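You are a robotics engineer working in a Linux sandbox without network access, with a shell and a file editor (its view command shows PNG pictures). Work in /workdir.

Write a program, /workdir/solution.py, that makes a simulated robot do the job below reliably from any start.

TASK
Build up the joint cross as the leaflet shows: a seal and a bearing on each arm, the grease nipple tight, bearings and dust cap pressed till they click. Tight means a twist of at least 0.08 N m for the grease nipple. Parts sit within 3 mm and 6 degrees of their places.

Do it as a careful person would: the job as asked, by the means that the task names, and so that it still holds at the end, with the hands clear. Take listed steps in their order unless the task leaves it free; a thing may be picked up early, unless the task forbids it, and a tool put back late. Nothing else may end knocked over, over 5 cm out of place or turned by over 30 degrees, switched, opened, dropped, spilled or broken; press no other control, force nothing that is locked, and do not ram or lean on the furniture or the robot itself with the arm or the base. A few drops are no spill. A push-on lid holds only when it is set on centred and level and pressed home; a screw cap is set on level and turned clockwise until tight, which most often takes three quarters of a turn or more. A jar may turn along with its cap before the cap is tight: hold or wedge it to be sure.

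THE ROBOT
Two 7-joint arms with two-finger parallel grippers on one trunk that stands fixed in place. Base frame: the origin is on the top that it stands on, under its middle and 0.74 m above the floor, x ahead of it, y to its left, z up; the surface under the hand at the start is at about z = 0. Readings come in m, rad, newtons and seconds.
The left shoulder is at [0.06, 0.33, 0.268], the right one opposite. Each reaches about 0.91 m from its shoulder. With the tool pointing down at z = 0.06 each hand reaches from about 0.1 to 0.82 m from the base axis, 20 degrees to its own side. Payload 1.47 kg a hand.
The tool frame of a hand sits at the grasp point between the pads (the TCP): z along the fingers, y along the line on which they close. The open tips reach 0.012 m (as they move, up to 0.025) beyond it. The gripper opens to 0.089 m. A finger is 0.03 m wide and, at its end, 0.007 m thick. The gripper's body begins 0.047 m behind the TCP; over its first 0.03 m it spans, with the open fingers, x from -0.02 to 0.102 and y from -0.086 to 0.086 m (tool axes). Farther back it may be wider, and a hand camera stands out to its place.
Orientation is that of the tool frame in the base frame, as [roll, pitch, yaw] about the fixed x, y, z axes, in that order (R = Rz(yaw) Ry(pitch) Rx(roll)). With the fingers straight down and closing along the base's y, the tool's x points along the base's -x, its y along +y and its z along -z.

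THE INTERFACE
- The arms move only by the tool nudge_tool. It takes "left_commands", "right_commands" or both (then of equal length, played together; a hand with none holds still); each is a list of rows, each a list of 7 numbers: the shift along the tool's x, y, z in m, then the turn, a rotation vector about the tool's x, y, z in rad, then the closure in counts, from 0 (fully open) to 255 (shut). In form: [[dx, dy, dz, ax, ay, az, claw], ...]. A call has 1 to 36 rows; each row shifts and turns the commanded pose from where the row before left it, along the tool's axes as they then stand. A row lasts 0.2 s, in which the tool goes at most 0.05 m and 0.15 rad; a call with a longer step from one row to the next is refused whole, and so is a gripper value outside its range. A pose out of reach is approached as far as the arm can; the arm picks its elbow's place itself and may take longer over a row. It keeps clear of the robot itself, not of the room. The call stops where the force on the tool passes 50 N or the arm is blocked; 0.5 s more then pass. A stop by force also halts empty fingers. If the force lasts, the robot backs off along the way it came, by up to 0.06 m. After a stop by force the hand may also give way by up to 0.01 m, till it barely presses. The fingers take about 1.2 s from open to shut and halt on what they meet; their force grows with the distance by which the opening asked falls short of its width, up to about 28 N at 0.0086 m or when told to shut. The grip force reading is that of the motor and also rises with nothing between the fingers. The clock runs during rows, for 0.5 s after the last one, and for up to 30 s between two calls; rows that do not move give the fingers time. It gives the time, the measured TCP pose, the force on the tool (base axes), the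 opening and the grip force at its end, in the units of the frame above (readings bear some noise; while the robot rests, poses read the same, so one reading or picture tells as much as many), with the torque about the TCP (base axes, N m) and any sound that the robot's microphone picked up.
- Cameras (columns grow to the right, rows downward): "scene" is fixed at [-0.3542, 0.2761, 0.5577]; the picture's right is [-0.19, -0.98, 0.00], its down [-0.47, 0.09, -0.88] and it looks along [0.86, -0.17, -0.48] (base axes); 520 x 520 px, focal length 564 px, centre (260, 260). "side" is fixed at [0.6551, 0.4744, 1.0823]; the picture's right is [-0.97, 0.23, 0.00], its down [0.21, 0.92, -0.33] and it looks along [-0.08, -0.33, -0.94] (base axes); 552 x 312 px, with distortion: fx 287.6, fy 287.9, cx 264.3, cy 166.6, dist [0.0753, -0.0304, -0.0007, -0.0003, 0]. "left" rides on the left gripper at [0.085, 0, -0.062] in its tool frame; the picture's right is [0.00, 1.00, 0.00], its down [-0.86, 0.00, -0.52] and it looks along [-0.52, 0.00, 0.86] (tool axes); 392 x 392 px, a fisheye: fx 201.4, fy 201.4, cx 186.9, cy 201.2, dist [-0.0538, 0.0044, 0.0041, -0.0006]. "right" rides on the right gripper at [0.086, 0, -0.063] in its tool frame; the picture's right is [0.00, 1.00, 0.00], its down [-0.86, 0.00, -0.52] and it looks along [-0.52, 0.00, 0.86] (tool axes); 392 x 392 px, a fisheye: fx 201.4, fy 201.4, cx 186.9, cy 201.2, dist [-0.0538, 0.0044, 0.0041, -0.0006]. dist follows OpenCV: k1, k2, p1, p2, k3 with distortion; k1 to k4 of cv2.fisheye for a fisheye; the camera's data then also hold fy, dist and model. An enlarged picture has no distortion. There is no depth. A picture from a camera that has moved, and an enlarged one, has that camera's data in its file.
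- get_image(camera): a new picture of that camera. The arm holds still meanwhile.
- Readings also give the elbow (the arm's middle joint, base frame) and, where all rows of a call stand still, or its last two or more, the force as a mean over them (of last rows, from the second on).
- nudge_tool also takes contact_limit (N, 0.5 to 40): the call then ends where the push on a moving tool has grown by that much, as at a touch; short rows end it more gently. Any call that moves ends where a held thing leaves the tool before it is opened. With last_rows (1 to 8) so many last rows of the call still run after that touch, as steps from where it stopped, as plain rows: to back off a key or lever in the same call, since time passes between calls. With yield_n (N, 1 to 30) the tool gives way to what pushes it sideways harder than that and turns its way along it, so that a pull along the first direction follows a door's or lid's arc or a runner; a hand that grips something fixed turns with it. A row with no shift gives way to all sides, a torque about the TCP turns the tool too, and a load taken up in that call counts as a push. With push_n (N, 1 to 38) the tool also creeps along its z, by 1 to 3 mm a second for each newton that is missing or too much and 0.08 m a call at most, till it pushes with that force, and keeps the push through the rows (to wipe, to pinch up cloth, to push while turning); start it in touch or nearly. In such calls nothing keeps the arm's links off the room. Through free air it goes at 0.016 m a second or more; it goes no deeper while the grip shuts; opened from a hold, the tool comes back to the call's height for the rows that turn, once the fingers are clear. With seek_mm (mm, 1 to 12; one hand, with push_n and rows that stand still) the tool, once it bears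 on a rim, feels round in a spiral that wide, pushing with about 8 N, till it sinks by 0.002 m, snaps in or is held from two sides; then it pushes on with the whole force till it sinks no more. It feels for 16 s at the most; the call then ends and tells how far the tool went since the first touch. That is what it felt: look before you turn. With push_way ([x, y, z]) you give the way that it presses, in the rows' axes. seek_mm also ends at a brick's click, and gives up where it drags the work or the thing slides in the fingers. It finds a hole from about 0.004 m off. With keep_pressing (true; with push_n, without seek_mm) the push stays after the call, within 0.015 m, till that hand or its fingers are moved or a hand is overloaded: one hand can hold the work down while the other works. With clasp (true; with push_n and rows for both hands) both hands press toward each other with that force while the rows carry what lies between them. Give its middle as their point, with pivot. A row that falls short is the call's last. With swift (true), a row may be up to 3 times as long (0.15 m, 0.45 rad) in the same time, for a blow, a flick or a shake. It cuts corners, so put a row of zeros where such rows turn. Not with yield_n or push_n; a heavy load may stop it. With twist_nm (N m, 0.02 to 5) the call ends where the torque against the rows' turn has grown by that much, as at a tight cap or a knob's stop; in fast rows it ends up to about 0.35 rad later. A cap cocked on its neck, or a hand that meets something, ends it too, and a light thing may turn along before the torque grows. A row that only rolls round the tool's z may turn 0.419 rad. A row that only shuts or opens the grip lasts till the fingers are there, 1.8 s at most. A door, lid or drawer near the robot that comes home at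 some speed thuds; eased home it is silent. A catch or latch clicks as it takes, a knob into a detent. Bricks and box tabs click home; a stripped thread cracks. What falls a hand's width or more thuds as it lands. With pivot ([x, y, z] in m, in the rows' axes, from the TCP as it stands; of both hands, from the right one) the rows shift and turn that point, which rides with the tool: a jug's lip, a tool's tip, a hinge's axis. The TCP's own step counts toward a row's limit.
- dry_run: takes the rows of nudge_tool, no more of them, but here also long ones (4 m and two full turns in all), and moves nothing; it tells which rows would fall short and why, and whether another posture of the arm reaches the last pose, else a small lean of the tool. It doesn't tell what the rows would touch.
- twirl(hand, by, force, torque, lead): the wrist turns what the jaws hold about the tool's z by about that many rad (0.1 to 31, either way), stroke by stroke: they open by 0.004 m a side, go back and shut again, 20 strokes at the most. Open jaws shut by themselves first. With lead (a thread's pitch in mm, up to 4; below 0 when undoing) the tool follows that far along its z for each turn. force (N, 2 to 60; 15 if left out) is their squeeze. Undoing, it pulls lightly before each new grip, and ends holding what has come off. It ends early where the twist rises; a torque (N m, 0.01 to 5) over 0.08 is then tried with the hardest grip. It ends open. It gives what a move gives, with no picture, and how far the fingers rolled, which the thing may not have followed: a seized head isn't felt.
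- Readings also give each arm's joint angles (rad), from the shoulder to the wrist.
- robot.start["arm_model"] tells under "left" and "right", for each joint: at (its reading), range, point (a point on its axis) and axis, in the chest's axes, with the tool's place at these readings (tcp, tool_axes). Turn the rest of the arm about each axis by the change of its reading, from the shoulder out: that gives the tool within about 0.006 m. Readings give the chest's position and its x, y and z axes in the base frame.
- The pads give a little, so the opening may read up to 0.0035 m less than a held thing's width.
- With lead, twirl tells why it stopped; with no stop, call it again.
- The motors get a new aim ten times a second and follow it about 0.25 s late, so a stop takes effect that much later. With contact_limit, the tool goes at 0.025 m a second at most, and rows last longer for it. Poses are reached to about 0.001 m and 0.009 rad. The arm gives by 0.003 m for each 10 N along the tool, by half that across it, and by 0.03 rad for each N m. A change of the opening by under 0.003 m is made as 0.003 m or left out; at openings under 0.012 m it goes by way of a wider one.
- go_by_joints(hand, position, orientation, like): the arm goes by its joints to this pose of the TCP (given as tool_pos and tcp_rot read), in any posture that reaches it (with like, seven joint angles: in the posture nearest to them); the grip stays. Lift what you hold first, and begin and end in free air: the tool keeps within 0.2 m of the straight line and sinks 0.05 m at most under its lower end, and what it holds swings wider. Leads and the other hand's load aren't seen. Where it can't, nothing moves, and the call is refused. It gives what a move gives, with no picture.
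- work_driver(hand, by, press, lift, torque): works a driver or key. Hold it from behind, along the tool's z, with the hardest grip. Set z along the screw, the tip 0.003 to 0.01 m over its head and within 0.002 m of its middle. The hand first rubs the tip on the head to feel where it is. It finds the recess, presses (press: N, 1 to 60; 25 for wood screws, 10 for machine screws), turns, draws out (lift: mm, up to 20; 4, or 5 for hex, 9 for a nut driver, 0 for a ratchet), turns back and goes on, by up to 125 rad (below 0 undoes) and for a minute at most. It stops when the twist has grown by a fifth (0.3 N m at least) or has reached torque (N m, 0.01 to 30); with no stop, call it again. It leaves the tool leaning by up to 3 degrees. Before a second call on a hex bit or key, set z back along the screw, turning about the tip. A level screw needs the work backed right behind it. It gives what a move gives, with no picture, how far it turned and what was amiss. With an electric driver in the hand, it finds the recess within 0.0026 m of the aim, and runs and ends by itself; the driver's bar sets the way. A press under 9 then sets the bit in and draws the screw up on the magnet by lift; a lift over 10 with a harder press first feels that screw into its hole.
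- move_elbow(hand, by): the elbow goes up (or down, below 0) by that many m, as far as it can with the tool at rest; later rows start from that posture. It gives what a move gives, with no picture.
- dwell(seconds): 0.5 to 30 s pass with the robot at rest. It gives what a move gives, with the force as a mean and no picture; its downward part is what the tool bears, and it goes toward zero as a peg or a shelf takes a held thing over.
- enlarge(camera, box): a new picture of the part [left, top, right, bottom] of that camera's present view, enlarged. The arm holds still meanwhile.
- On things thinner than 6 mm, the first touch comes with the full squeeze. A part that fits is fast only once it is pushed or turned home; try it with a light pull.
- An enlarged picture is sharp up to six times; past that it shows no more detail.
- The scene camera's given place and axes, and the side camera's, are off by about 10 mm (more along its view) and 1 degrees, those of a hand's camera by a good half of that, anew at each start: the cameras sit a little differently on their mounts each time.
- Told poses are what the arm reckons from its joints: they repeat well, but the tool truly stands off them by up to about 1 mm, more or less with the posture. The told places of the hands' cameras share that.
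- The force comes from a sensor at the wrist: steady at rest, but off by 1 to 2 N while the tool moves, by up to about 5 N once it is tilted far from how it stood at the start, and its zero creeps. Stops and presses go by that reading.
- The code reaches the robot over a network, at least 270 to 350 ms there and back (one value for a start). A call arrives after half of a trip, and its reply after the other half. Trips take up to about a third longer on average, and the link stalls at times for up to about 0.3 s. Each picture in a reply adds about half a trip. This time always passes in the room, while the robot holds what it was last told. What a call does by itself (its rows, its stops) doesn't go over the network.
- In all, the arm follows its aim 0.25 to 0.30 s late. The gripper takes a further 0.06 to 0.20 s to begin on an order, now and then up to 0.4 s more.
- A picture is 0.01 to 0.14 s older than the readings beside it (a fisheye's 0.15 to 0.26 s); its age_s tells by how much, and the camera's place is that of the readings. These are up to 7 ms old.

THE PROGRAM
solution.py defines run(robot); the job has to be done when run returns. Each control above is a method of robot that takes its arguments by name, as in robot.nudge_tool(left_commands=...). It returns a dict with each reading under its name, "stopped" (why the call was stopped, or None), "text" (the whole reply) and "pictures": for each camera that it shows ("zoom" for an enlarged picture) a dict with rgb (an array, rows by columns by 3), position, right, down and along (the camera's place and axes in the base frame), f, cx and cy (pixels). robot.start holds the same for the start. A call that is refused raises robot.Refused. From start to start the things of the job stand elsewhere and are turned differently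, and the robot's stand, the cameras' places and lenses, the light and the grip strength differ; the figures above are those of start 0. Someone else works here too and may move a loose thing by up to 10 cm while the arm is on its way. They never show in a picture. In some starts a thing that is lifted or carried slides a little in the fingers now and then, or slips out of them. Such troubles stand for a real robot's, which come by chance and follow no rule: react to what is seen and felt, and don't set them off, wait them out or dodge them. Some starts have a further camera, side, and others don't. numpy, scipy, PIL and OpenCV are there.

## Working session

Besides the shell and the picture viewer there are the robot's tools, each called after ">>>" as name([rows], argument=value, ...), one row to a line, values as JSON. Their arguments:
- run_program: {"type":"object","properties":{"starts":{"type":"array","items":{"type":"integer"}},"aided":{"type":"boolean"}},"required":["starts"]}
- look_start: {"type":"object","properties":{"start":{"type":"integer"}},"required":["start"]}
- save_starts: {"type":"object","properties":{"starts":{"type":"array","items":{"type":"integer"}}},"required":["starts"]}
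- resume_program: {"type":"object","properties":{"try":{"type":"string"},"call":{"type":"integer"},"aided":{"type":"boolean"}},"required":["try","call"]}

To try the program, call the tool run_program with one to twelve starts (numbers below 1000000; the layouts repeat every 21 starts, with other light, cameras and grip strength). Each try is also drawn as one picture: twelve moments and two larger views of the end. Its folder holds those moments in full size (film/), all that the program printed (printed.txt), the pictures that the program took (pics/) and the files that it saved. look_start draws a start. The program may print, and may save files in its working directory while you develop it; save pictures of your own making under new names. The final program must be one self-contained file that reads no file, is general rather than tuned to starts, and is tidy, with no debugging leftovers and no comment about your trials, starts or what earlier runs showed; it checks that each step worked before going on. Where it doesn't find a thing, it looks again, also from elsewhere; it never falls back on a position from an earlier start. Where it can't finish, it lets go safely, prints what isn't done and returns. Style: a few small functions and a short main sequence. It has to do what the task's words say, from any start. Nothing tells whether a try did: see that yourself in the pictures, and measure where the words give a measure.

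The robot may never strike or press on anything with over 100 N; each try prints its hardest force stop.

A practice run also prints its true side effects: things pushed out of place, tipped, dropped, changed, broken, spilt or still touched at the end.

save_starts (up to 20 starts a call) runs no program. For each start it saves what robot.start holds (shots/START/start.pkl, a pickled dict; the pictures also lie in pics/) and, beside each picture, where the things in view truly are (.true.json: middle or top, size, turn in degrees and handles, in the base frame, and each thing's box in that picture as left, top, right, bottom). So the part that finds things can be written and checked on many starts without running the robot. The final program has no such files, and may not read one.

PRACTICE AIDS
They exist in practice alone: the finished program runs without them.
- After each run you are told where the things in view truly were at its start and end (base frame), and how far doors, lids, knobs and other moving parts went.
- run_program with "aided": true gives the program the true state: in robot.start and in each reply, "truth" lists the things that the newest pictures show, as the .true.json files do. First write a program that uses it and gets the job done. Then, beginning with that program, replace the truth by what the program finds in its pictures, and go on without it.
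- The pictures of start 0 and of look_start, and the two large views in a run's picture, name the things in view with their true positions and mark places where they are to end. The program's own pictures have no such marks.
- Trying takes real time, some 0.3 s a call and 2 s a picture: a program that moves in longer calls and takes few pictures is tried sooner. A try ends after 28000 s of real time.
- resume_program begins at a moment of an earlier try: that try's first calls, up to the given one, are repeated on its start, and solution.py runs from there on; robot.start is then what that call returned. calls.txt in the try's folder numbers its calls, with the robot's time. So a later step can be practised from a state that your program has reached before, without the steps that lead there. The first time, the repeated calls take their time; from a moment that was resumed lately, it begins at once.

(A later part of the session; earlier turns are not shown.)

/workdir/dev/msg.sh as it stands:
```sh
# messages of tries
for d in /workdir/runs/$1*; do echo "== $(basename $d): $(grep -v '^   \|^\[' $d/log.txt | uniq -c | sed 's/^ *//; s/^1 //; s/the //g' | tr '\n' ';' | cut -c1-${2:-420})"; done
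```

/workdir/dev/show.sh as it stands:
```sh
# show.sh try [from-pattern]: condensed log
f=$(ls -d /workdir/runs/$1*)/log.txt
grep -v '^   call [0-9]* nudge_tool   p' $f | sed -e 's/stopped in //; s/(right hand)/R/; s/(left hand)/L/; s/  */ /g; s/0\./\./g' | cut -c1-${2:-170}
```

>>> run_program(starts=[55,56,57,58,59,60,61,62,63,66,68,73])

```text
start 55: the program ran to its end; ended at 912 s after 518 calls; force stops 0; side effects: none; picture: runs/026_start55/film.png
truly, at the start (base frame, m): red seal middle [0.388, -0.101, 0.037], turned 5.0 degrees; red seal middle [0.487, -0.092, 0.037], turned 5.0 degrees; red seal middle [0.178, -0.112, 0.037], turned 38.0 degrees; red seal middle [0.256, -0.05, 0.037], turned 38.0 degrees; needle bearing middle [0.381, -0.026, 0.038], turned 5.0 degrees; needle bearing middle [0.481, -0.017, 0.038], turned 5.0 degrees; needle bearing middle [0.132, -0.053, 0.038], turned 38.0 degrees; needle bearing middle [0.21, 0.009, 0.038], turned 38.0 degrees; grease nipple middle [0.566, -0.081, 0.009], turned -58.0 degrees; yellow dust cap middle [0.769, -0.243, 0.034], turned 88.0 degrees; leaflet middle [0.624, 0.213, 0.133], turned -5.0 degrees; bearing cradle middle [0.434, -0.056, 0.008], turned 5.0 degrees; bearing cradle middle [0.192, -0.05, 0.008], turned 38.0 degrees
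truly, at the end (base frame, m): red seal middle [0.716, -0.131, 0.077], turned -135.0 degrees; red seal middle [0.644, -0.131, 0.077], turned 135.0 degrees; red seal middle [0.716, -0.058, 0.077], turned -45.0 degrees; red seal middle [0.644, -0.059, 0.077], turned 45.0 degrees; needle bearing middle [0.63, -0.144, 0.078], turned 135.0 degrees; needle bearing middle [0.73, -0.045, 0.078], turned -45.0 degrees; needle bearing middle [0.63, -0.045, 0.078], turned 45.0 degrees; needle bearing middle [0.73, -0.144, 0.078], turned -135.0 degrees; grease nipple middle [0.634, -0.185, 0.009], turned -150.0 degrees; yellow dust cap middle [0.769, -0.243, 0.034], turned 88.0 degrees

start 56: the program ran to its end; ended at 1613 s after 812 calls; force stops 0; side effects: none; picture: runs/026_start56/film.png
truly, at the start (base frame, m): red seal middle [0.17, -0.06, 0.037], turned -105.0 degrees; red seal middle [0.145, -0.157, 0.037], turned -105.0 degrees; red seal middle [0.156, 0.18, 0.037], turned -111.0 degrees; red seal middle [0.12, 0.087, 0.037], turned -111.0 degrees; needle bearing middle [0.243, -0.079, 0.038], turned -105.0 degrees; needle bearing middle [0.218, -0.176, 0.038], turned -105.0 degrees; needle bearing middle [0.226, 0.153, 0.038], turned -111.0 degrees; needle bearing middle [0.19, 0.06, 0.038], turned -111.0 degrees; grease nipple middle [0.261, -0.604, 0.009], turned 121.0 degrees; yellow dust cap middle [0.283, -0.496, 0.034], turned -23.0 degrees; nipple holder middle [0.292, -0.474, 0.017], turned -113.0 degrees; leaflet middle [0.55, -0.067, 0.133], turned -100.0 degrees; bearing cradle middle [0.196, -0.118, 0.008], turned -105.0 degrees; bearing cradle middle [0.175, 0.119, 0.008], turned -111.0 degrees
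truly, at the end (base frame, m): red seal middle [0.291, -0.366, 0.078], turned -135.0 degrees; red seal middle [0.219, -0.366, 0.077], turned -45.0 degrees; red seal middle [0.291, -0.294, 0.078], turned -45.0 degrees; red seal middle [0.219, -0.294, 0.077], turned -135.0 degrees; needle bearing middle [0.305, -0.28, 0.078], turned -45.0 degrees; needle bearing middle [0.305, -0.38, 0.078], turned -135.0 degrees; needle bearing middle [0.205, -0.28, 0.078], turned 45.0 degrees; needle bearing middle [0.205, -0.38, 0.078], turned 135.0 degrees; grease nipple middle [0.255, -0.33, 0.119], turned 130.0 degrees; yellow dust cap middle [0.255, -0.33, 0.131], turned 14.0 degrees

start 57: the program ran to its end; ended at 938 s after 484 calls; force stops 0; side effects: none; picture: runs/026_start57/film.png
truly, at the start (base frame, m): red seal middle [0.628, 0.025, 0.037], turned -150.0 degrees; red seal middle [0.541, -0.025, 0.037], turned -150.0 degrees; red seal middle [0.913, 0.114, 0.037], turned 159.0 degrees; red seal middle [0.82, 0.15, 0.037], turned 159.0 degrees; needle bearing middle [0.665, -0.04, 0.038], turned -150.0 degrees; needle bearing middle [0.578, -0.09, 0.038], turned -150.0 degrees; needle bearing middle [0.887, 0.044, 0.038], turned 159.0 degrees; needle bearing middle [0.793, 0.08, 0.038], turned 159.0 degrees; grease nipple middle [0.129, 0.001, 0.009], turned -96.0 degrees; yellow dust cap middle [0.221, 0.173, 0.034], turned -77.0 degrees; leaflet middle [0.549, -0.316, 0.133], turned -177.0 degrees; nipple holder middle [0.245, 0.178, 0.017], turned -167.0 degrees; bearing cradle middle [0.604, -0.035, 0.008], turned -150.0 degrees
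truly, at the end (base frame, m): red seal middle [0.406, 0.081, 0.078], turned -45.0 degrees; red seal middle [0.406, 0.009, 0.078], turned -135.0 degrees; red seal middle [0.334, 0.081, 0.077], turned 45.0 degrees; red seal middle [0.334, 0.009, 0.077], turned 135.0 degrees; needle bearing middle [0.32, 0.095, 0.078], turned 45.0 degrees; needle bearing middle [0.32, -0.005, 0.078], turned 135.0 degrees; needle bearing middle [0.42, -0.005, 0.078], turned -135.0 degrees; needle bearing middle [0.42, 0.094, 0.078], turned -45.0 degrees; grease nipple middle [0.37, 0.045, 0.119], turned 11.0 degrees; yellow dust cap middle [0.37, 0.045, 0.131], turned -74.0 degrees; leaflet middle [0.549, -0.316, 0.133], turned -177.0 degrees

start 58: the program ran to its end; ended at 910 s after 463 calls; force stops 0; side effects: none; picture: runs/026_start58/film.png
truly, at the start (base frame, m): red seal middle [0.257, -0.171, 0.037], turned -91.0 degrees; red seal middle [0.255, -0.271, 0.037], turned -91.0 degrees; red seal middle [0.124, 0.109, 0.037], turned -83.0 degrees; red seal middle [0.137, 0.01, 0.037], turned -83.0 degrees; needle bearing middle [0.332, -0.172, 0.038], turned -91.0 degrees; needle bearing middle [0.33, -0.272, 0.038], turned -91.0 degrees; needle bearing middle [0.198, 0.119, 0.038], turned -83.0 degrees; needle bearing middle [0.211, 0.02, 0.038], turned -83.0 degrees; grease nipple middle [0.16, -0.538, 0.009], turned -99.0 degrees; yellow dust cap middle [0.211, -0.691, 0.034], turned -9.0 degrees; leaflet middle [0.527, -0.153, 0.133], turned -82.0 degrees; bearing cradle middle [0.296, -0.222, 0.008], turned -91.0 degrees; bearing cradle middle [0.17, 0.065, 0.008], turned -83.0 degrees; nipple holder middle [0.215, -0.667, 0.017],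 turned -99.0 degrees
truly, at the end (base frame, m): red seal middle [0.219, -0.466, 0.078], turned 135.0 degrees; red seal middle [0.291, -0.466, 0.077], turned -135.0 degrees; red seal middle [0.219, -0.394, 0.077], turned 45.0 degrees; red seal middle [0.291, -0.394, 0.077], turned -45.0 degrees; needle bearing middle [0.205, -0.48, 0.078], turned 135.0 degrees; needle bearing middle [0.305, -0.48, 0.078], turned -135.0 degrees; needle bearing middle [0.205, -0.38, 0.078], turned 45.0 degrees; needle bearing middle [0.305, -0.38, 0.078], turned -45.0 degrees; grease nipple middle [0.255, -0.43, 0.119], turned -33.0 degrees; yellow dust cap middle [0.255, -0.43, 0.131], turned 30.0 degrees

start 59: the program ran to its end; ended at 1162 s after 590 calls; force stops 0; side effects: none; picture: runs/026_start59/film.png
truly, at the start (base frame, m): red seal middle [0.622, 0.187, 0.037], turned -153.0 degrees; red seal middle [0.532, 0.142, 0.037], turned -153.0 degrees; red seal middle [0.889, 0.132, 0.037], turned 169.0 degrees; red seal middle [0.791, 0.151, 0.037], turned 169.0 degrees; needle bearing middle [0.655, 0.12, 0.038], turned -153.0 degrees; needle bearing middle [0.566, 0.075, 0.038], turned -153.0 degrees; needle bearing middle [0.875, 0.058, 0.038], turned 169.0 degrees; needle bearing middle [0.776, 0.078, 0.038], turned 169.0 degrees; grease nipple middle [0.166, -0.003, 0.009], turned -175.0 degrees; yellow dust cap middle [0.184, 0.157, 0.034], turned -91.0 degrees; leaflet middle [0.546, -0.282, 0.133], turned -168.0 degrees; nipple holder middle [0.208, 0.156, 0.017], turned 179.0 degrees; bearing cradle middle [0.595, 0.129, 0.008], turned -153.0 degrees
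truly, at the end (base frame, m): red seal middle [0.406, 0.009, 0.077], turned -135.0 degrees; red seal middle [0.406, 0.081, 0.078], turned -45.0 degrees; red seal middle [0.334, 0.081, 0.077], turned 45.0 degrees; red seal middle [0.334, 0.009, 0.078], turned 135.0 degrees; needle bearing middle [0.32, 0.095, 0.078], turned 45.0 degrees; needle bearing middle [0.32, -0.005, 0.078], turned 135.0 degrees; needle bearing middle [0.42, -0.005, 0.078], turned -135.0 degrees; needle bearing middle [0.42, 0.094, 0.078], turned -45.0 degrees; grease nipple middle [0.37, 0.045, 0.119], turned 18.0 degrees; yellow dust cap middle [0.37, 0.045, 0.131], turned -105.0 degrees; leaflet middle [0.546, -0.282, 0.133], turned -168.0 degrees

start 60: the program ran to its end; ended at 1216 s after 580 calls; force stops 0; side effects: none; picture: runs/026_start60/film.png
truly, at the start (base frame, m): red seal middle [0.666, -0.005, 0.037], turned 176.0 degrees; red seal middle [0.566, 0.002, 0.037], turned 176.0 degrees; red seal middle [0.848, 0.16, 0.037], turned -178.0 degrees; red seal middle [0.748, 0.157, 0.037], turned -178.0 degrees; needle bearing middle [0.66, -0.08, 0.038], turned 176.0 degrees; needle bearing middle [0.561, -0.072, 0.038], turned 176.0 degrees; needle bearing middle [0.85, 0.085, 0.038], turned -178.0 degrees; needle bearing middle [0.75, 0.082, 0.038], turned -178.0 degrees; grease nipple middle [0.097, 0.127, 0.009], turned 105.0 degrees; yellow dust cap middle [0.204, -0.016, 0.034], turned -121.0 degrees; nipple holder middle [0.225, -0.028, 0.017], turned 149.0 degrees; leaflet middle [0.614, -0.273, 0.133], turned -169.0 degrees; bearing cradle middle [0.613, -0.041, 0.008], turned 176.0 degrees
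truly, at the end (base frame, m): red seal middle [0.334, 0.009, 0.078], turned 135.0 degrees; red seal middle [0.406, 0.009, 0.078], turned -135.0 degrees; red seal middle [0.334, 0.081, 0.077], turned 45.0 degrees; red seal middle [0.406, 0.081, 0.077], turned -45.0 degrees; needle bearing middle [0.66, -0.08, 0.038], turned 176.0 degrees; needle bearing middle [0.32, -0.005, 0.078], turned 135.0 degrees; needle bearing middle [0.32, 0.095, 0.078], turned 45.0 degrees; needle bearing middle [0.42, -0.005, 0.078], turned -135.0 degrees; grease nipple middle [0.097, 0.127, 0.009], turned 105.0 degrees; yellow dust cap middle [0.204, -0.016, 0.034], turned -121.0 degrees; nipple holder middle [0.225, -0.028, 0.017], turned 149.0 degrees; leaflet middle [0.614, -0.273, 0.133], turned -169.0 degrees

start 61: the program ran to its end; ended at 949 s after 474 calls; force stops 0; side effects: none; picture: runs/026_start61/film.png
truly, at the start (base frame, m): red seal middle [0.106, -0.075, 0.037], turned -84.0 degrees; red seal middle [0.117, -0.174, 0.037], turned -84.0 degrees; red seal middle [0.102, 0.172, 0.037], turned -77.0 degrees; red seal middle [0.124, 0.074, 0.037], turned -77.0 degrees; needle bearing middle [0.181, -0.067, 0.038], turned -84.0 degrees; needle bearing middle [0.192, -0.166, 0.038], turned -84.0 degrees; needle bearing middle [0.175, 0.189, 0.038], turned -77.0 degrees; needle bearing middle [0.197, 0.091, 0.038], turned -77.0 degrees; grease nipple middle [0.211, -0.631, 0.009], turned -31.0 degrees; yellow dust cap middle [0.112, -0.491, 0.034], turned 32.0 degrees; leaflet middle [0.548, -0.101, 0.133], turned -95.0 degrees; bearing cradle middle [0.151, -0.12, 0.008], turned -84.0 degrees; bearing cradle middle [0.152, 0.132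, 0.008], turned -77.0 degrees
truly, at the end (base frame, m): red seal middle [0.291, -0.294, 0.078], turned -45.0 degrees; red seal middle [0.291, -0.366, 0.077], turned -135.0 degrees; red seal middle [0.219, -0.294, 0.077], turned 45.0 degrees; red seal middle [0.219, -0.366, 0.077], turned 135.0 degrees; needle bearing middle [0.305, -0.28, 0.078], turned -45.0 degrees; needle bearing middle [0.305, -0.38, 0.078], turned -135.0 degrees; needle bearing middle [0.205, -0.28, 0.078], turned 45.0 degrees; needle bearing middle [0.205, -0.38, 0.078], turned 135.0 degrees; grease nipple middle [0.255, -0.33, 0.119], turned -4.0 degrees; yellow dust cap middle [0.255, -0.33, 0.131], turned 105.0 degrees

start 62: the program ran to its end; ended at 912 s after 498 calls; force stops 0; side effects: none; picture: runs/026_start62/film.png
truly, at the start (base frame, m): red seal middle [0.166, 0.202, 0.037], turned -94.0 degrees; red seal middle [0.16, 0.102, 0.037], turned -94.0 degrees; red seal middle [0.251, 0.46, 0.037], turned -89.0 degrees; red seal middle [0.254, 0.36, 0.037], turned -89.0 degrees; needle bearing middle [0.241, 0.197, 0.038], turned -94.0 degrees; needle bearing middle [0.235, 0.097, 0.038], turned -94.0 degrees; needle bearing middle [0.326, 0.462, 0.038], turned -89.0 degrees; needle bearing middle [0.329, 0.362, 0.038], turned -89.0 degrees; grease nipple middle [0.111, -0.232, 0.009], turned -120.0 degrees; yellow dust cap middle [0.246, -0.274, 0.034], turned -7.0 degrees; leaflet middle [0.523, 0.187, 0.133], turned -82.0 degrees; bearing cradle middle [0.293, 0.411, 0.008], turned -89.0 degrees; bearing cradle middle [0.203, 0.149, 0.008], turned -94.0 degrees
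truly, at the end (base frame, m): red seal middle [0.241, -0.116, 0.077], turned -135.0 degrees; red seal middle [0.241, -0.044, 0.078], turned -45.0 degrees; red seal middle [0.169, -0.044, 0.077], turned 45.0 degrees; red seal middle [0.169, -0.116, 0.077], turned 135.0 degrees; needle bearing middle [0.255, -0.13, 0.078], turned -135.0 degrees; needle bearing middle [0.255, -0.03, 0.078], turned -45.0 degrees; needle bearing middle [0.155, -0.03, 0.078], turned 45.0 degrees; needle bearing middle [0.155, -0.13, 0.078], turned 135.0 degrees; grease nipple middle [0.111, -0.232, 0.009], turned -120.0 degrees; yellow dust cap middle [0.246, -0.274, 0.034], turned -7.0 degrees; gripper finger middle [0.168, -0.905, 0.015], turned 8.0 degrees; gripper finger middle [0.176, -0.84, 0.015], turned 16.0 degrees; gripper finger middle [0.16, -0.97, 0.015], turned 0.0 degrees

start 63: the program ran to its end; ended at 900 s after 455 calls; force stops 0; side effects: none; picture: runs/026_start63/film.png
truly, at the start (base frame, m): red seal middle [0.627, -0.02, 0.037], turned -162.0 degrees; red seal middle [0.532, -0.051, 0.037], turned -162.0 degrees; red seal middle [0.879, 0.231, 0.037], turned -171.0 degrees; red seal middle [0.78, 0.215, 0.037], turned -171.0 degrees; needle bearing middle [0.65, -0.091, 0.038], turned -162.0 degrees; needle bearing middle [0.555, -0.122, 0.038], turned -162.0 degrees; needle bearing middle [0.891, 0.157, 0.038], turned -171.0 degrees; needle bearing middle [0.792, 0.141, 0.038], turned -171.0 degrees; grease nipple middle [0.139, 0.018, 0.009], turned 79.0 degrees; yellow dust cap middle [0.116, 0.051, 0.034], turned -95.0 degrees; leaflet middle [0.553, -0.318, 0.133], turned 179.0 degrees; bearing cradle middle [0.592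, -0.073, 0.008], turned -162.0 degrees; nipple holder middle [0.14, 0.049, 0.017], turned 175.0 degrees
truly, at the end (base frame, m): red seal middle [0.334, 0.009, 0.078], turned 135.0 degrees; red seal middle [0.406, 0.009, 0.078], turned -135.0 degrees; red seal middle [0.334, 0.081, 0.077], turned 45.0 degrees; red seal middle [0.406, 0.081, 0.077], turned -45.0 degrees; needle bearing middle [0.32, 0.095, 0.078], turned 45.0 degrees; needle bearing middle [0.32, -0.005, 0.078], turned 135.0 degrees; needle bearing middle [0.42, 0.094, 0.078], turned -45.0 degrees; needle bearing middle [0.42, -0.005, 0.078], turned -135.0 degrees; grease nipple middle [0.37, 0.045, 0.119], turned 11.0 degrees; yellow dust cap middle [0.37, 0.045, 0.131], turned -60.0 degrees; leaflet middle [0.553, -0.318, 0.133], turned 179.0 degrees

start 66: the program ran to its end; ended at 1016 s after 539 calls; force stops 0; side effects: none; picture: runs/026_start66/film.png
truly, at the start (base frame, m): red seal middle [0.318, 0.331, 0.037], turned -129.0 degrees; red seal middle [0.255, 0.253, 0.037], turned -129.0 degrees; red seal middle [0.493, 0.485, 0.037], turned -136.0 degrees; red seal middle [0.421, 0.415, 0.037], turned -136.0 degrees; needle bearing middle [0.376, 0.283, 0.038], turned -129.0 degrees; needle bearing middle [0.313, 0.206, 0.038], turned -129.0 degrees; needle bearing middle [0.545, 0.432, 0.038], turned -136.0 degrees; needle bearing middle [0.474, 0.362, 0.038], turned -136.0 degrees; grease nipple middle [0.055, 0.104, 0.009], turned 133.0 degrees; leaflet middle [0.554, 0.057, 0.133], turned -127.0 degrees; bearing cradle middle [0.317, 0.267, 0.008], turned -129.0 degrees; bearing cradle middle [0.485, 0.422, 0.008], turned -136.0 degrees
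truly, at the end (base frame, m): red seal middle [0.108, 0.081, 0.077], turned 90.0 degrees; red seal middle [0.159, 0.03, 0.078], turned -180.0 degrees; red seal middle [0.21, 0.081, 0.078], turned -90.0 degrees; red seal middle [0.159, 0.132, 0.077], turned -180.0 degrees; needle bearing middle [0.229, 0.081, 0.078], turned -90.0 degrees; needle bearing middle [0.159, 0.011, 0.078], turned -180.0 degrees; needle bearing middle [0.089, 0.081, 0.078], turned 90.0 degrees; needle bearing middle [0.159, 0.151, 0.078], turned 0.0 degrees; grease nipple middle [0.159, 0.081, 0.119], turned 165.0 degrees; yellow dust cap middle [0.159, 0.081, 0.131], turned -60.0 degrees; leaflet middle [0.554, 0.057, 0.133], turned -127.0 degrees

start 68: the program ran to its end; ended at 928 s after 472 calls; force stops 0; side effects: none; picture: runs/026_start68/film.png
truly, at the start (base frame, m): red seal middle [0.599, 0.169, 0.037], turned 142.0 degrees; red seal middle [0.521, 0.23, 0.037], turned 142.0 degrees; red seal middle [0.916, 0.191, 0.037], turned 151.0 degrees; red seal middle [0.828, 0.239, 0.037], turned 151.0 degrees; needle bearing middle [0.553, 0.11, 0.038], turned 142.0 degrees; needle bearing middle [0.474, 0.171, 0.038], turned 142.0 degrees; needle bearing middle [0.88, 0.126, 0.038], turned 151.0 degrees; needle bearing middle [0.792, 0.174, 0.038], turned 151.0 degrees; grease nipple middle [0.089, 0.039, 0.009], turned -64.0 degrees; yellow dust cap middle [0.19, 0.089, 0.034], turned -104.0 degrees; nipple holder middle [0.213, 0.083, 0.017], turned 166.0 degrees; bearing cradle middle [0.535, 0.168, 0.008], turned 142.0 degrees; leaflet middle [0.501, -0.303, 0.133], turned -172.0 degrees
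truly, at the end (base frame, m): red seal middle [0.334, 0.081, 0.078], turned 45.0 degrees; red seal middle [0.334, 0.009, 0.078], turned 136.0 degrees; red seal middle [0.406, 0.009, 0.077], turned -134.0 degrees; red seal middle [0.406, 0.081, 0.077], turned -44.0 degrees; needle bearing middle [0.32, 0.095, 0.078], turned 45.0 degrees; needle bearing middle [0.32, -0.005, 0.078], turned 135.0 degrees; needle bearing middle [0.42, -0.005, 0.078], turned -135.0 degrees; needle bearing middle [0.42, 0.095, 0.078], turned -45.0 degrees; grease nipple middle [0.37, 0.045, 0.119], turned -31.0 degrees; yellow dust cap middle [0.37, 0.045, 0.131], turned -90.0 degrees; leaflet middle [0.501, -0.303, 0.133], turned -172.0 degrees

start 73: the program ran to its end; ended at 1006 s after 521 calls; force stops 0; side effects: none; picture: runs/026_start73/film.png
truly, at the start (base frame, m): red seal middle [0.384, -0.082, 0.037], turned -19.0 degrees; red seal middle [0.478, -0.115, 0.037], turned -19.0 degrees; red seal middle [0.157, -0.055, 0.037], turned 26.0 degrees; red seal middle [0.246, -0.011, 0.037], turned 26.0 degrees; needle bearing middle [0.408, -0.011, 0.038], turned -19.0 degrees; needle bearing middle [0.503, -0.044, 0.038], turned -19.0 degrees; needle bearing middle [0.124, 0.013, 0.038], turned 26.0 degrees; needle bearing middle [0.214, 0.057, 0.038], turned 26.0 degrees; grease nipple middle [0.605, 0.056, 0.009], turned 32.0 degrees; yellow dust cap middle [0.886, -0.038, 0.034], turned 108.0 degrees; leaflet middle [0.608, 0.24, 0.133], turned 2.0 degrees; bearing cradle middle [0.184, 0.003, 0.008], turned 26.0 degrees; bearing cradle middle [0.444, -0.061, 0.008], turned -19.0 degrees
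truly, at the end (base frame, m): red seal middle [0.644, -0.081, 0.077], turned 135.0 degrees; red seal middle [0.644, -0.009, 0.077], turned 45.0 degrees; red seal middle [0.716, -0.009, 0.077], turned -45.0 degrees; red seal middle [0.716, -0.081, 0.077], turned -135.0 degrees; needle bearing middle [0.73, 0.005, 0.078], turned -45.0 degrees; needle bearing middle [0.63, 0.005, 0.078], turned 45.0 degrees; needle bearing middle [0.73, -0.095, 0.078], turned -135.0 degrees; needle bearing middle [0.63, -0.095, 0.078], turned 135.0 degrees; grease nipple middle [0.68, -0.045, 0.119], turned 93.0 degrees; yellow dust cap middle [0.68, -0.045, 0.131], turned 171.0 degrees; leaflet middle [0.608, 0.24, 0.133], turned 2.0 degrees
```

```bash
cd /workdir && sh dev/msg.sh 026 900
```

```text
== 026_start55: right arm was stopped on its way;6 no hand can get at grease nipple;Stopped: grease nipple could not be fitted;Not done: 1 x grease nipple;Not done: 1 x dust cap;END calls 518 t 912.3 cpu 73;
== 026_start56: seal cannot be carried on;right arm was stopped on its way;seal cannot be carried on;right arm was stopped on its way;seal cannot be carried on;2 fingers met something on their way to seal;seal cannot be carried on;END calls 812 t 1613.2 cpu 129;
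== 026_start57: END calls 484 t 938.1 cpu 42;
== 026_start58: END calls 463 t 909.7 cpu 47;
== 026_start59: seal cannot be carried on;left arm was stopped on its way;seal cannot be carried on;END calls 590 t 1162.1 cpu 68;
== 026_start60: grease nipple is nowhere to be seen;right arm finds no way;left arm finds no way;2 right arm finds no way;left arm finds no way;right arm finds no way;left arm finds no way;Stopped: bearing could not be fitted;Not done: 1 x bearing;Not done: 1 x grease nipple;Not done: 1 x dust cap;END calls 580 t 1216.0 cpu 235;
== 026_start61: right arm was stopped on its way;END calls 474 t 948.7 cpu 50;
== 026_start62: 7 no hand can get at grease nipple;Stopped: grease nipple could not be fitted;Not done: 1 x grease nipple;Not done: 1 x dust cap;END calls 498 t 912.1 cpu 72;
== 026_start63: END calls 455 t 899.3 cpu 39;
== 026_start66: right arm finds no way;END calls 539 t 1015.9 cpu 64;
== 026_start68: END calls 472 t 927.4 cpu 41;
== 026_start73: END calls 521 t 1005.7 cpu 46;
```

```bash
cd /workdir && for s in 55 62; do echo == $s; sh dev/show.sh 026_start$s 190 | grep -n -i "nipple\|stopped\|recover\|clear_away\|blocked" | head -24; done
```

```text
== 55
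11:[24 t58] clear_away ====
12: spot grease nipple .77 [ .568 -.084 .008] x [. . 1.] z [1. .01 . ]
16: spot grease nipple 1.07 [ .567 -.079 .008] x [. . 1.] z [-.81 -.58 . ]
20: spot grease nipple 1.07 [ .566 -.08 .008] x [. . 1.] z [.74 .67 . ]
21: #5 inspect grease nipple found .62 at [ .5676 -.0815 .0088] moved [ 1.2 -1.4 .3] turn [ .005 -.003 .038] 
25: spot grease nipple 1.07 [ .569 -.081 .008] x [. . 1.] z [.85 .53 . ]
26: #8 sight grease nipple found .76 at [ .5679 -.0814 .0085] moved [.3 .1 . ] turn [. . .002] 
27:[41 t86] take right grease nipple hold 0 tilt 5 aside .00
29: #9 measure_held grease nipple found .71 at [ .5525 -.3103 .0386] moved [-.1 -.3 .2] turn [-.001 -.025 -.007] 
122:[419 t720] mount ==== grease nipple
123: spot grease nipple 1.07 [ .553 -.309 .009] x [. . 1.] z [-.6 -.8 . ]
124: #62 sight grease nipple found .73 at [ .5504 -.3094 .0085] moved [-1.1 .2 . ] turn [ . . -.004] 
125:[425 t727] take right grease nipple hold 0 tilt 5 aside .00
127: call 432 go_by_joints stopped R: the held thing left the {'stopped (right hand)': 'the held thing left the tool; the commanded pose is now the measured one'} p [ .6192 -.2695 .144 ] F [-.1,
129:the right arm was stopped on its way
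130:[432 t745] recover !!!!
131:[434 t749] mount ==== grease nipple
136: spot grease nipple .79 [ .635 -.189 .008] x [. . 1.] z [-.07 1. . ]
140: spot grease nipple .99 [ .64 -.189 .008] x [. . 1.] z [-.21 .98 . ]
144: spot grease nipple 1.01 [ .635 -.189 .008] x [. . 1.] z [ .53 -.85 . ]
145: #69 inspect grease nipple found .71 at [ .6361 -.1864 .0089] moved [-1.4 .5 .4] turn [-.007 -.028 .02 ] 
149: spot grease nipple .97 [ .64 -.188 .008] x [. . 1.] z [-.24 .97 . ]
153: spot grease nipple 1.01 [ .635 -.188 .008] x [. . 1.] z [ .54 -.84 . ]
154: #74 inspect grease nipple found .77 at [ .6361 -.1864 .0087] moved [-.8 .2 .2] turn [ .004 -.002 .011] 
== 62
11:[26 t58] clear_away ====
12: spot grease nipple .93 [ .113 -.233 .008] x [. . 1.] z [ .79 -.62 . ]
16: spot grease nipple 1.07 [ .113 -.233 .008] x [. . 1.] z [-.92 .4 . ]
20: spot grease nipple 1.07 [ .113 -.233 .008] x [. . 1.] z [ .46 -.89 . ]
21: #5 inspect grease nipple found .78 at [ .1109 -.2319 .0082] moved [ 1.1 .7 -.3] turn [ .003 -.003 .008] 
114:[379 t670] mount ==== grease nipple
118: spot grease nipple 1.07 [ .111 -.232 .008] x [. . 1.] z [-.78 .63 . ]
122: spot grease nipple 1.07 [ .111 -.232 .008] x [. . 1.] z [-.92 .4 . ]
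123: #62 inspect grease nipple found .78 at [ .1112 -.232 .0082] moved [ .3 -.1 -.3] turn [ .002 -. .009] 
124:no hand can get at the grease nipple
125:[392 t692] recover !!!!
126:[394 t701] mount ==== grease nipple
131: spot grease nipple 1.07 [ .111 -.232 .008] x [. . 1.] z [-.33 .94 . ]
135: spot grease nipple 1.01 [ .111 -.232 .008] x [. . 1.] z [-.92 -.4 . ]
136: #67 inspect grease nipple found .79 at [ .1112 -.2321 .0081] moved [ . -.1 -.4] turn [-.002 -.002 .009] 
137:no hand can get at the grease nipple
138:[409 t726] recover !!!!
139:[411 t735] mount ==== grease nipple
143: spot grease nipple 1.07 [ .111 -.232 .008] x [. . 1.] z [-.78 .63 . ]
147: spot grease nipple 1.07 [ .111 -.23 .008] x [. . 1.] z [ .97 -.23 . ]
148: #72 inspect grease nipple found .82 at [ .1111 -.2321 .0081] moved [ .4 -1.3 -.4] turn [ .002 -.001 -3.133] 
149:no hand can get at the grease nipple
150:[425 t761] recover !!!!
151:[427 t769] mount ==== grease nipple
```

```bash
cd /workdir && sh dev/show.sh 026_start60 170 | grep -v "measure_held\|put_on\|short_of\|calibrate\|mount \[" | awk '/clear_away/{f=1} f' | awk 'NR<45 || /no way|recover|====|take|set_down/' | head -100; grep -h "stopped on\|blocked" -B1 runs/026_*/log.txt | grep "call" | cut -c1-220
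```

```text
[24 t52] clear_away ====
 spot grease nipple .26 [.442 .109 .008] x [. . 1.] z [.13 .99 . ]
 spot grease nipple .49 [.097 .124 .008] x [. . 1.] z [ .79 -.61 . ]
 spot grease nipple .46 [.098 .124 .008] x [. . 1.] z [.81 .59 . ]
 spot grease nipple .38 [.339 .07 .121] x [. . 1.] z [ .73 -.68 . ]
 spot grease nipple .32 [.335 .023 .121] x [. . 1.] z [.37 .93 . ]
 spot grease nipple .35 [.392 .082 .121] x [. . 1.] z [-.64 -.77 . ]
 spot grease nipple .36 [.104 .127 .008] x [. . 1.] z [-.99 -.11 . ]
 spot grease nipple .54 [.096 .126 .008] x [. . 1.] z [ .82 -.58 . ]
 spot grease nipple .36 [ .755 -.038 .008] x [. . 1.] z [-.93 .36 . ]
 spot grease nipple .31 [ .602 -.021 .008] x [. . 1.] z [-.66 .75 . ]
 spot grease nipple .38 [.928 .142 .008] x [. . 1.] z [ .97 -.23 . ]
 spot grease nipple .36 [.919 .164 .008] x [. . 1.] z [ .99 -.15 . ]
 spot grease nipple .26 [.881 .09 .008] x [. . 1.] z [ 1. -.04 . ]
 spot grease nipple .34 [.872 .15 .008] x [. . 1.] z [-.91 .42 . ]
the grease nipple is nowhere to be seen
[67 t142] recover !!!!
[69 t148] clear_away ====
 spot cradle 1.03 [ .61 -.037 . ] x [-1. .09 . ] z [. . 1.]
 #1 track cradle found .76 at [ .6124 -.0403 . ] moved [-7. 1.7 . ] turn [ . . -.022] 
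 #2 track cradle found .74 at [ .6122 -.0401 . ] moved [ 1.8 -3.4 . ] turn [. . .005] 
 spot holder 1.18 [ .226 -.025 . ] x [-.79 .61 . ] z [. . 1.]
 #3 track holder found .76 at [ .2253 -.0271 . ] moved [-2.7 . . ] turn [. . .108] 
 #4 track holder found .76 at [ .2253 -.0271 . ] moved [-2.7 . . ] turn [. . .108] 
 spot grease nipple .26 [.433 .118 .008] x [. . 1.] z [-.99 -.11 . ]
 spot cradle 1.12 [ .612 -.041 . ] x [-1. .07 . ] z [. . 1.]
 #5 track cradle found .70 at [ .6137 -.0393 . ] moved [1.3 .9 . ] turn [. . .009] 
 #6 track cradle found .70 at [ .6137 -.0393 . ] moved [1.3 .9 . ] turn [. . .009] 
 spot holder 1.02 [ .231 -.033 . ] x [-.86 .51 . ] z [. . 1.]
 #7 track holder found .57 at [ .2261 -.0288 . ] moved [ .8 -1.7 . ] turn [. . .025] 
 #8 track holder found .58 at [ .226 -.0293 . ] moved [-5.3 3.2 . ] turn [ . . -.002] 
 spot grease nipple .26 [ .519 -.087 .008] x [. . 1.] z [.17 .99 . ]
 spot grease nipple .82 [.093 .124 .008] x [. . 1.] z [-.99 .11 . ]
 spot grease nipple 1.07 [.097 .128 .008] x [. . 1.] z [-.98 -.19 . ]
 spot grease nipple 1.07 [.097 .127 .008] x [. . 1.] z [-.9 -.43 . ]
 #9 inspect grease nipple found .70 at [.0962 .1273 .0082] moved [-.8 -.1 -.3] turn [-.013 -.013 -.004] 
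[87 t177] mount ==== seal
 spot cradle 1.10 [ .61 -.042 . ] x [-.99 .13 . ] z [. . 1.]
 #10 track cradle found .60 at [ .6125 -.0412 . ] moved [-1.1 -1.8 . ] turn [. . .005] 
 #11 track cradle found .60 at [ .6125 -.0412 . ] moved [-1.1 -1.8 . ] turn [. . .005] 
 #12 sight seal found .97 at [.5659 .0026 .037 ] moved [.5 .5 . ] turn [ . . -.006] 
[93 t190] take left seal hold 0 tilt 0 aside .00
[115 t232] push_home 
[137 t265] mount ==== seal
[142 t271] take left seal hold 0 tilt 0 aside .00
[185 t345] mount ==== seal
[191 t354] take left seal hold 0 tilt 14 aside .00
[234 t429] mount ==== seal
[239 t438] take left seal hold 0 tilt 30 aside .00
[286 t520] mount ==== bearing
[291 t528] take left bearing hold 0 tilt 0 aside .00
[314 t570] mount ==== bearing
the right arm finds no way
[486 t1028] recover !!!!
[488 t1043] mount ==== bearing
the left arm finds no way
[492 t1052] recover !!!!
[493 t1054] mount ==== bearing
the right arm finds no way
[494 t1055] recover !!!!
[496 t1060] mount ==== bearing
[503 t1070] take right bearing hold 0 tilt 30 aside .00
[529 t1118] mount ==== bearing
[540 t1138] take left bearing hold 0 tilt 30 aside .00
[567 t1190] mount ==== bearing
the right arm finds no way
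[570 t1198] recover !!!!
[572 t1202] mount ==== bearing
the left arm finds no way
[573 t1204] recover !!!!
[574 t1206] mount ==== bearing
the right arm finds no way
[575 t1207] recover !!!!
[577 t1212] mount ==== bearing
the left arm finds no way
[578 t1213] recover !!!!
   call 158 go_by_joints stopped (right hand): the held thing left the {'heard': 'thud', 'stopped (right hand)': 'the held thing left the tool; the commanded pose is now the measured one'} p [ 0.2002 -0.2511  0.1841] F [
```

```bash
cd /workdir && sh dev/show.sh 026_start60 150 | awk '/^\[314/{f=1} f' | grep -v "track\|spot cradle" | head -30; sed -n '314,345p' runs/026_start60/calls.txt | cut -c1-120
```

```text
[314 t570] mount ==== bearing
 #44 sight bearing found .59 at [ .66 -.0792 .0378] moved [ .5 -.9 . ] turn [ . . -.005] 
 spot leaflet .82 [ .616 -.268 . ] x [-.98 -.19 . ] z [. . 1.]
 spot bearing .86 [.54 .011 .03 ] x [. . 1.] z [-1. .06 . ]
 spot bearing .90 [.565 .01 .03 ] x [. . 1.] z [-.11 -.99 . ]
 spot bearing .90 [.542 .013 .03 ] x [. . 1.] z [-.99 .17 . ]
 #53 inspect bearing found .20 at [.5525 .0105 .0243] moved [-14.4 2.8 -2.5] turn [-.103 -.068 3.117] 
 spot bearing .88 [ .551 -.055 .03 ] x [. . 1.] z [-.97 -.24 . ]
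 spot bearing .62 [ .581 -.081 .03 ] x [. . 1.] z [-.05 -1. . ]
 spot bearing .89 [ .536 -.081 .03 ] x [. . 1.] z [ 1. -.08 . ]
 #56 inspect bearing found .20 at [ .564 -.0833 .0263] moved [ -.2 -13.9 -.5] turn [ .549 -.132 -.037] 
 spot leaflet .44 [ .613 -.267 . ] x [-.99 -.15 . ] z [. . 1.]
 spot bearing .83 [ .638 -.131 .03 ] x [. . 1.] z [-.03 1. . ]
 spot bearing .40 [ .592 -.126 .03 ] x [. . 1.] z [.06 1. . ]
 spot bearing .62 [ .59 -.143 .03 ] x [. . 1.] z [-.21 .98 . ]
 spot bearing .51 [ .587 -.126 .03 ] x [. . 1.] z [ 1. -.1 . ]
 #57 inspect bearing found .18 at [ .5892 -.142 .05 ] moved [-13.4 3.3 23.2] turn [-.514 -.512 -1.487] 
 spot bearing .64 [ .562 -.133 .013] x [.41 .91 . ] z [. . 1.]
 spot bearing .25 [ .602 -.123 .03 ] x [. . 1.] z [-.95 -.3 . ]
 spot bearing .70 [ .543 -.076 .013] x [-.9 .43 . ] z [ . . -1.]
 spot bearing .89 [ .528 -.028 .03 ] x [. . 1.] z [-.98 .19 . ]
 #62 inspect bearing found .23 at [ .5319 -.0612 .0313] moved [-1.4 -.6 4.5] turn [-.01 .096 -.073] 
 spot bearing .90 [.759 .138 .03 ] x [. . 1.] z [ .95 -.3 . ]
 spot bearing .80 [.713 .14 .03 ] x [. . 1.] z [-.95 .31 . ]
 spot bearing .90 [.736 .129 .03 ] x [. . 1.] z [-.97 -.23 . ]
 #67 inspect bearing found .21 at [.7465 .1459 .0303] moved [ .2 2.6 -2.5] turn [ .492 .613 -1.485] 
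 spot bearing .94 [.835 .141 .013] x [ .07 -1. . ] z [ . . -1.]
 spot bearing .84 [.804 .164 .03 ] x [. . 1.] z [ .05 -1. . ]
 spot bearing .73 [.751 .159 .03 ] x [. . 1.] z [.01 1. . ]
 #72 inspect bearing found .29 at [.7372 .1627 .0144] moved [-11.4 3.9 -12.4] turn [ .085 -.082 .026] 
314 570.3 s enlarge
315 572.2 s nudge_tool
316 575.3 s go_by_joints
317 576.7 s dwell
318 577.1 s get_image
319 577.9 s enlarge
320 581.3 s go_by_joints
321 582.8 s dwell
322 583.2 s get_image
323 588.4 s go_by_joints
324 589.9 s dwell
325 590.3 s get_image
326 591.3 s enlarge
327 594.9 s go_by_joints
328 596.4 s dwell
329 596.8 s get_image
330 597.8 s enlarge
331 608.3 s go_by_joints
332 609.8 s dwell
333 610.2 s get_image
334 611.1 s enlarge
335 614.8 s go_by_joints
336 616.3 s dwell
337 616.7 s get_image
338 617.7 s enlarge
339 626.5 s go_by_joints
340 628.0 s dwell
341 628.4 s get_image
342 633.8 s go_by_joints
343 635.3 s dwell
344 635.7 s get_image
345 639.8 s go_by_joints
```

```bash
cd /workdir && cat src/b_kinematics.py
```

```text
# ---------------------------------------------------------------- the arms' kinematics and bulk

# The right arm, in modified DH terms (a, alpha, d). The left one is its mirror image.
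LINKS = [pose([a, 0, 0], [np.radians(alpha), 0, 0]) @ pose([0, 0, d]) for a, alpha, d in (
    (0, 0, .268), (0, -90, 0), (0, 90, .293), (.0525, 90, 0), (.0775, 90, .3425), (0, 90, 0), (.076, -90, .097))]
SENSE = np.array([1, 1, 1, -1, 1, 1, 1])
LOWEST = np.array([-3.0, -1.95, -3.0, 0.42, -3.0, -1.55, -2.97])
HIGHEST = np.array([3.0, 2.0, 3.0, 3.05, 3.0, 3.0, 2.97])
SHOULDER = np.array([.06, -.33, .268])
MIRROR = {'right': np.eye(4), 'left': np.diag([1., -1, 1, 1])}
LINK_BALLS = [chain(*nodes, gap=.05) for nodes in (
    [(0, 0, -.21, .055), (0, 0, 0, .055), (0, .068, 0, .055)],
    [(0, 0, .07, .057), (0, -.11, .068, .057), (0, -.11, 0, .057), (0, -.19, 0, .057)],
    [(0, 0, -.1, .052), (.052, .02, 0, .052), (.05, -.07, 0, .052)],
    [(0, 0, .066, .054), (.08, -.074, .065, .054), (.078, -.08, 0, .054), (.0775, -.18, 0, .054)],
    [(0, 0, -.17, .048), (0, .042, -.12, .04), (0, .068, -.065, .037), (0, .058, 0, .043)],
    [(0, 0, -.05, .046), (0, 0, .01, .049), (.076, -.005, 0, .047), (.076, .08, 0, .046)])]
MAST = [solid(pose([0, 0, .04]), .05, .042), solid(pose([-.03, 0, .09]), .093, .027, .013),
        solid(pose([-.015, 0, .1], -.32 * Y) @ pose(.45 * Z), .032, .45), solid(pose([-.3, 0, .93]), .08, .11, .07)]
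TRUNK_BALLS = np.vstack([chain((0, 0, .04, .055), (-.015, 0, .1, .03), (-.3, 0, .95, .03), gap=.03), (.06, .33, .02, .075), (.06, -.33, .02, .075)])
OPEN = .0887


def tip_reach(width):
    """How far the finger tips stand beyond the TCP at this opening."""
    return np.sqrt(.055 ** 2 - (width / 2 - .009) ** 2) - .0299


def hand_balls(width):
    """The gripper and its camera as balls (x, y, z, radius) in the tool frame."""
    tip, half = tip_reach(width), width / 2
    finger = [(x, half + r, tip - back, r) for back, r, n in ((.0035, .0035, 5), (.01, .0035, 5), (.019, .006, 3), (.03, .007, 3))
              for x in np.linspace(r - .015, .015 - r, n)]
    finger += [(0, half + .014, tip - .043, .018), (0, half + .026, tip - .062, .019), (0, .047 + half / 2, -.07, .019),
               (0, .02, -.07, .029)]
    body = [(0, 0, -.1, .043), (0, 0, -.13, .046), (.086, 0, -.064, .028), (.07, 0, -.1, .024), (.05, 0, -.125, .022),
            (-.045, 0, -.11, .018)]
    return np.vstack([finger, np.multiply(finger, [1, -1, 1, 1]), body])


def link_poses(q):
    """Poses of the right arm's seven links and of its tool, for rows of joint angles."""
    angles = np.atleast_2d(q) * SENSE + np.pi * (SENSE < 0)
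    T, spin, out = pose(SHOULDER * [1, 1, 0]), np.tile(np.eye(4), (len(angles), 1, 1)), []
    for link, c, s in zip(LINKS, np.cos(angles.T), np.sin(angles.T)):
        spin[:, 0, 0], spin[:, 0, 1], spin[:, 1, 0], spin[:, 1, 1] = c, -s, s, c
        T = T @ link @ spin
        out.append(T)
    return out + [T @ pose(.15 * Z)]


def tool_poses(side, q):
    return MIRROR[side] @ link_poses(q)[-1] @ MIRROR[side]


def arm_balls(side, q, hand):
    """Middles (one set for each row of angles) and radii of the balls that cover an arm."""
    T, M = link_poses(q), MIRROR[side]
    middles = [carry(M @ link, balls[:, :3]) for link, balls in zip(T, LINK_BALLS)] + [carry(M @ T[-1] @ M, hand[:, :3])]
    return np.concatenate(middles, 1), np.concatenate([balls[:, 3] for balls in LINK_BALLS + [hand]])


def clearance(side, q, hand, solids):
    """For each row of angles, the least gaps round the arm, the hand's body, and the fingers with their load."""
    middles, radii = arm_balls(side, q, hand)
    link = np.repeat(np.arange(7), [len(balls) for balls in LINK_BALLS + [hand]])
    bulky = (radii > .017) & (np.arange(len(radii)) >= 5)
    gaps = np.minimum(distance(solids, middles, .1), middles[..., 2]) - radii
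    i, j = np.nonzero(bulky & (link >= 5) & (link - link[:, None] >= 3) & (radii[:, None] > .017))
    own = norm(middles[:, i] - middles[:, j], axis=2) - radii[i] - radii[j]
    return np.c_[np.minimum(gaps[:, bulky & (link < 6)].min(1), own.min(1)), gaps[:, bulky & (link == 6)].min(1), gaps[:, radii <= .017].min(1)]


def reach(side, goals, q, rounds=18):
    """Joint angles near q for each goal, with the elbow's joint kept, and whether they reach it."""
    goals, q, free = MIRROR[side] @ goals @ MIRROR[side], np.array(q, float), [0, 1, 3, 4, 5]
    for step in range(rounds + 1):
        T = link_poses(q)
        place, way = T[-1][:, :3, 3], T[-1][:, :3, 2]
        miss = np.c_[goals[:, :3, 3] - place, .25 * (goals[:, :3, 2] - way)]
        if step == rounds:
            break
        axes = np.stack([T[j][:, :3, 2] * SENSE[j] for j in free], 1)
        levers = place[:, None] - np.stack([T[j][:, :3, 3] for j in free], 1)
        J = np.concatenate([np.cross(axes, levers), .25 * np.cross(axes, way[:, None])], 2)
        move = np.linalg.solve(J @ J.transpose(0, 2, 1) + 1e-4 * np.eye(5), J @ miss[..., None])[..., 0]
        q[:, free] += move / np.maximum(1, 2 * np.abs(move).max(1, keepdims=True))
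        q[:, :6] = np.clip(q[:, :6], LOWEST[:6], HIGHEST[:6])
    across = np.einsum('ni,nij->jn', goals[:, :3, 0], T[-1][:, :3, :2])
    q[:, 6] = (q[:, 6] + np.arctan2(across[1], across[0]) + np.pi) % (2 * np.pi) - np.pi
    return q, (norm(miss, axis=1) < 5e-4) & (np.abs(q[:, 6]) < HIGHEST[6])


def postures(side, goals):
    """Many postures for each goal: the goals' indices and the joint angles."""
    shapes = np.array(list(product([0, -.35, .35, -.75, .75], [(0, 1.3), (1.5, 1.3), (-1.5, 1.3), (0, -.5)])), object)
    index = np.repeat(np.arange(len(goals)), len(shapes))
    wrist = carry(MIRROR[side], goals[index, :3, 3] - .2 * goals[index, :3, 2]) - SHOULDER
    far = np.hypot(wrist[:, 0], wrist[:, 1])
    elbow, (roll, bend) = np.tile(shapes[:, 0], len(goals)).astype(float), np.tile(np.stack(shapes[:, 1]), (len(goals), 1)).T
    seeds = np.c_[np.arctan2(wrist[:, 1], wrist[:, 0]) - elbow, 2 * far - .7, elbow, 3.2 - 3 * far, roll, bend, 0 * far]
    q, ok = reach(side, goals[index], np.clip(seeds, LOWEST, HIGHEST))
    index, q = index[ok], q[ok]
    single = np.unique(np.c_[index, np.round(q * 4)], axis=0, return_index=True)[1]
    return index[single], q[single]


def route(side, start, goal, hand, solids, margin=.03):
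    """Joint angles to pass through from start to goal (a lazy road map), or None."""
    weight = np.array([1, 1, .8, .8, .4, .4, .2])
    ends = np.array([start, goal])
    tight = clearance(side, ends, hand, solids) - .002

    def free(q):
        wanted = np.minimum(margin, (tight + .03 * cdist(q * weight, ends * weight)[..., None]).min(1))
        return (clearance(side, q, hand, solids) >= wanted).all(1)

    def passable(a, b):
        return free(np.linspace(a, b, int(norm((a - b) * weight) / .025) + 3)).all()

    random, nodes, judged = np.random.default_rng(0), ends, {}
    for spread in (0, .25, .45, .45, .8):
        if spread:
            along = random.uniform(-.3, 1.3, (400, 1)).clip(0, 1)
            new = start + along * (goal - start) + random.normal(size=(400, 7)) * spread * random.uniform(.1, 1.3, (400, 1))
            new = np.clip(new, LOWEST, HIGHEST)
            nodes = np.vstack([nodes, new[free(new)][:150]])
        cost = cdist(nodes * weight, nodes * weight) ** 2 + .05
        for _ in range(100):
            for (i, j), ok in judged.items():
                cost[i, j] = cost[j, i] = cost[i, j] if ok else np.inf
            before = dijkstra(cost, indices=1, return_predecessors=True)[1]
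            if before[0] < 0:
                break
            path = [0]
            while path[-1] != 1:
                path.append(before[path[-1]])
            for i, j in set(zip(path, path[1:])) - set(judged):
                judged[i, j] = passable(nodes[i], nodes[j])
            if all(judged[leg] for leg in zip(path, path[1:])):
                stops = [0]
                while stops[-1] != 1:
                    stops.append(next(j for j in path[::-1] if judged.get((stops[-1], j)) or passable(nodes[stops[-1]], nodes[j])))
                return nodes[stops]
    return None


def ways(side, paths, hand, solids):
    """Postures in which an arm can follow each path (a row of poses): index, first angles, cost."""
    paths, least, ample = np.array(paths), np.array([.01, .003, .0004]), np.array([.04, .015, .004])
    middles = carry(paths, hand[:, :3])
    index = np.nonzero((np.minimum(distance(solids, middles, .05), middles[..., 2]) > hand[:, 3]).all((1, 2)))[0]
    if not len(index):
        return index, np.zeros((0, 7)), np.zeros(0)
    which, q = postures(side, paths[index, -1])
    index, gaps, strain = index[which], np.tile(ample, (len(q), 1)), np.zeros(len(q))
    for goals in paths.transpose(1, 0, 2, 3)[::-1]:
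        if len(q):
            new, ok = reach(side, goals[index], q, rounds=7)
            gaps = np.minimum(gaps, clearance(side, new, hand, solids))
            strain = np.maximum(strain, np.maximum(.8 - new[:, 3], 0) + np.maximum(.35 - np.abs(new[:, 5]), 0))
            ok &= (np.abs(new - q).max(1) < .9) & (gaps > least).all(1)
            index, q, gaps, strain = index[ok], new[ok], gaps[ok], strain[ok]
    return index, q, (1 - gaps / ample) @ [2, .8, .8] + strain + .4 * np.abs(q[:, 2]) + .1 * np.abs(q[:, 4]) + .3 * (q[:, 5] < 0)
```

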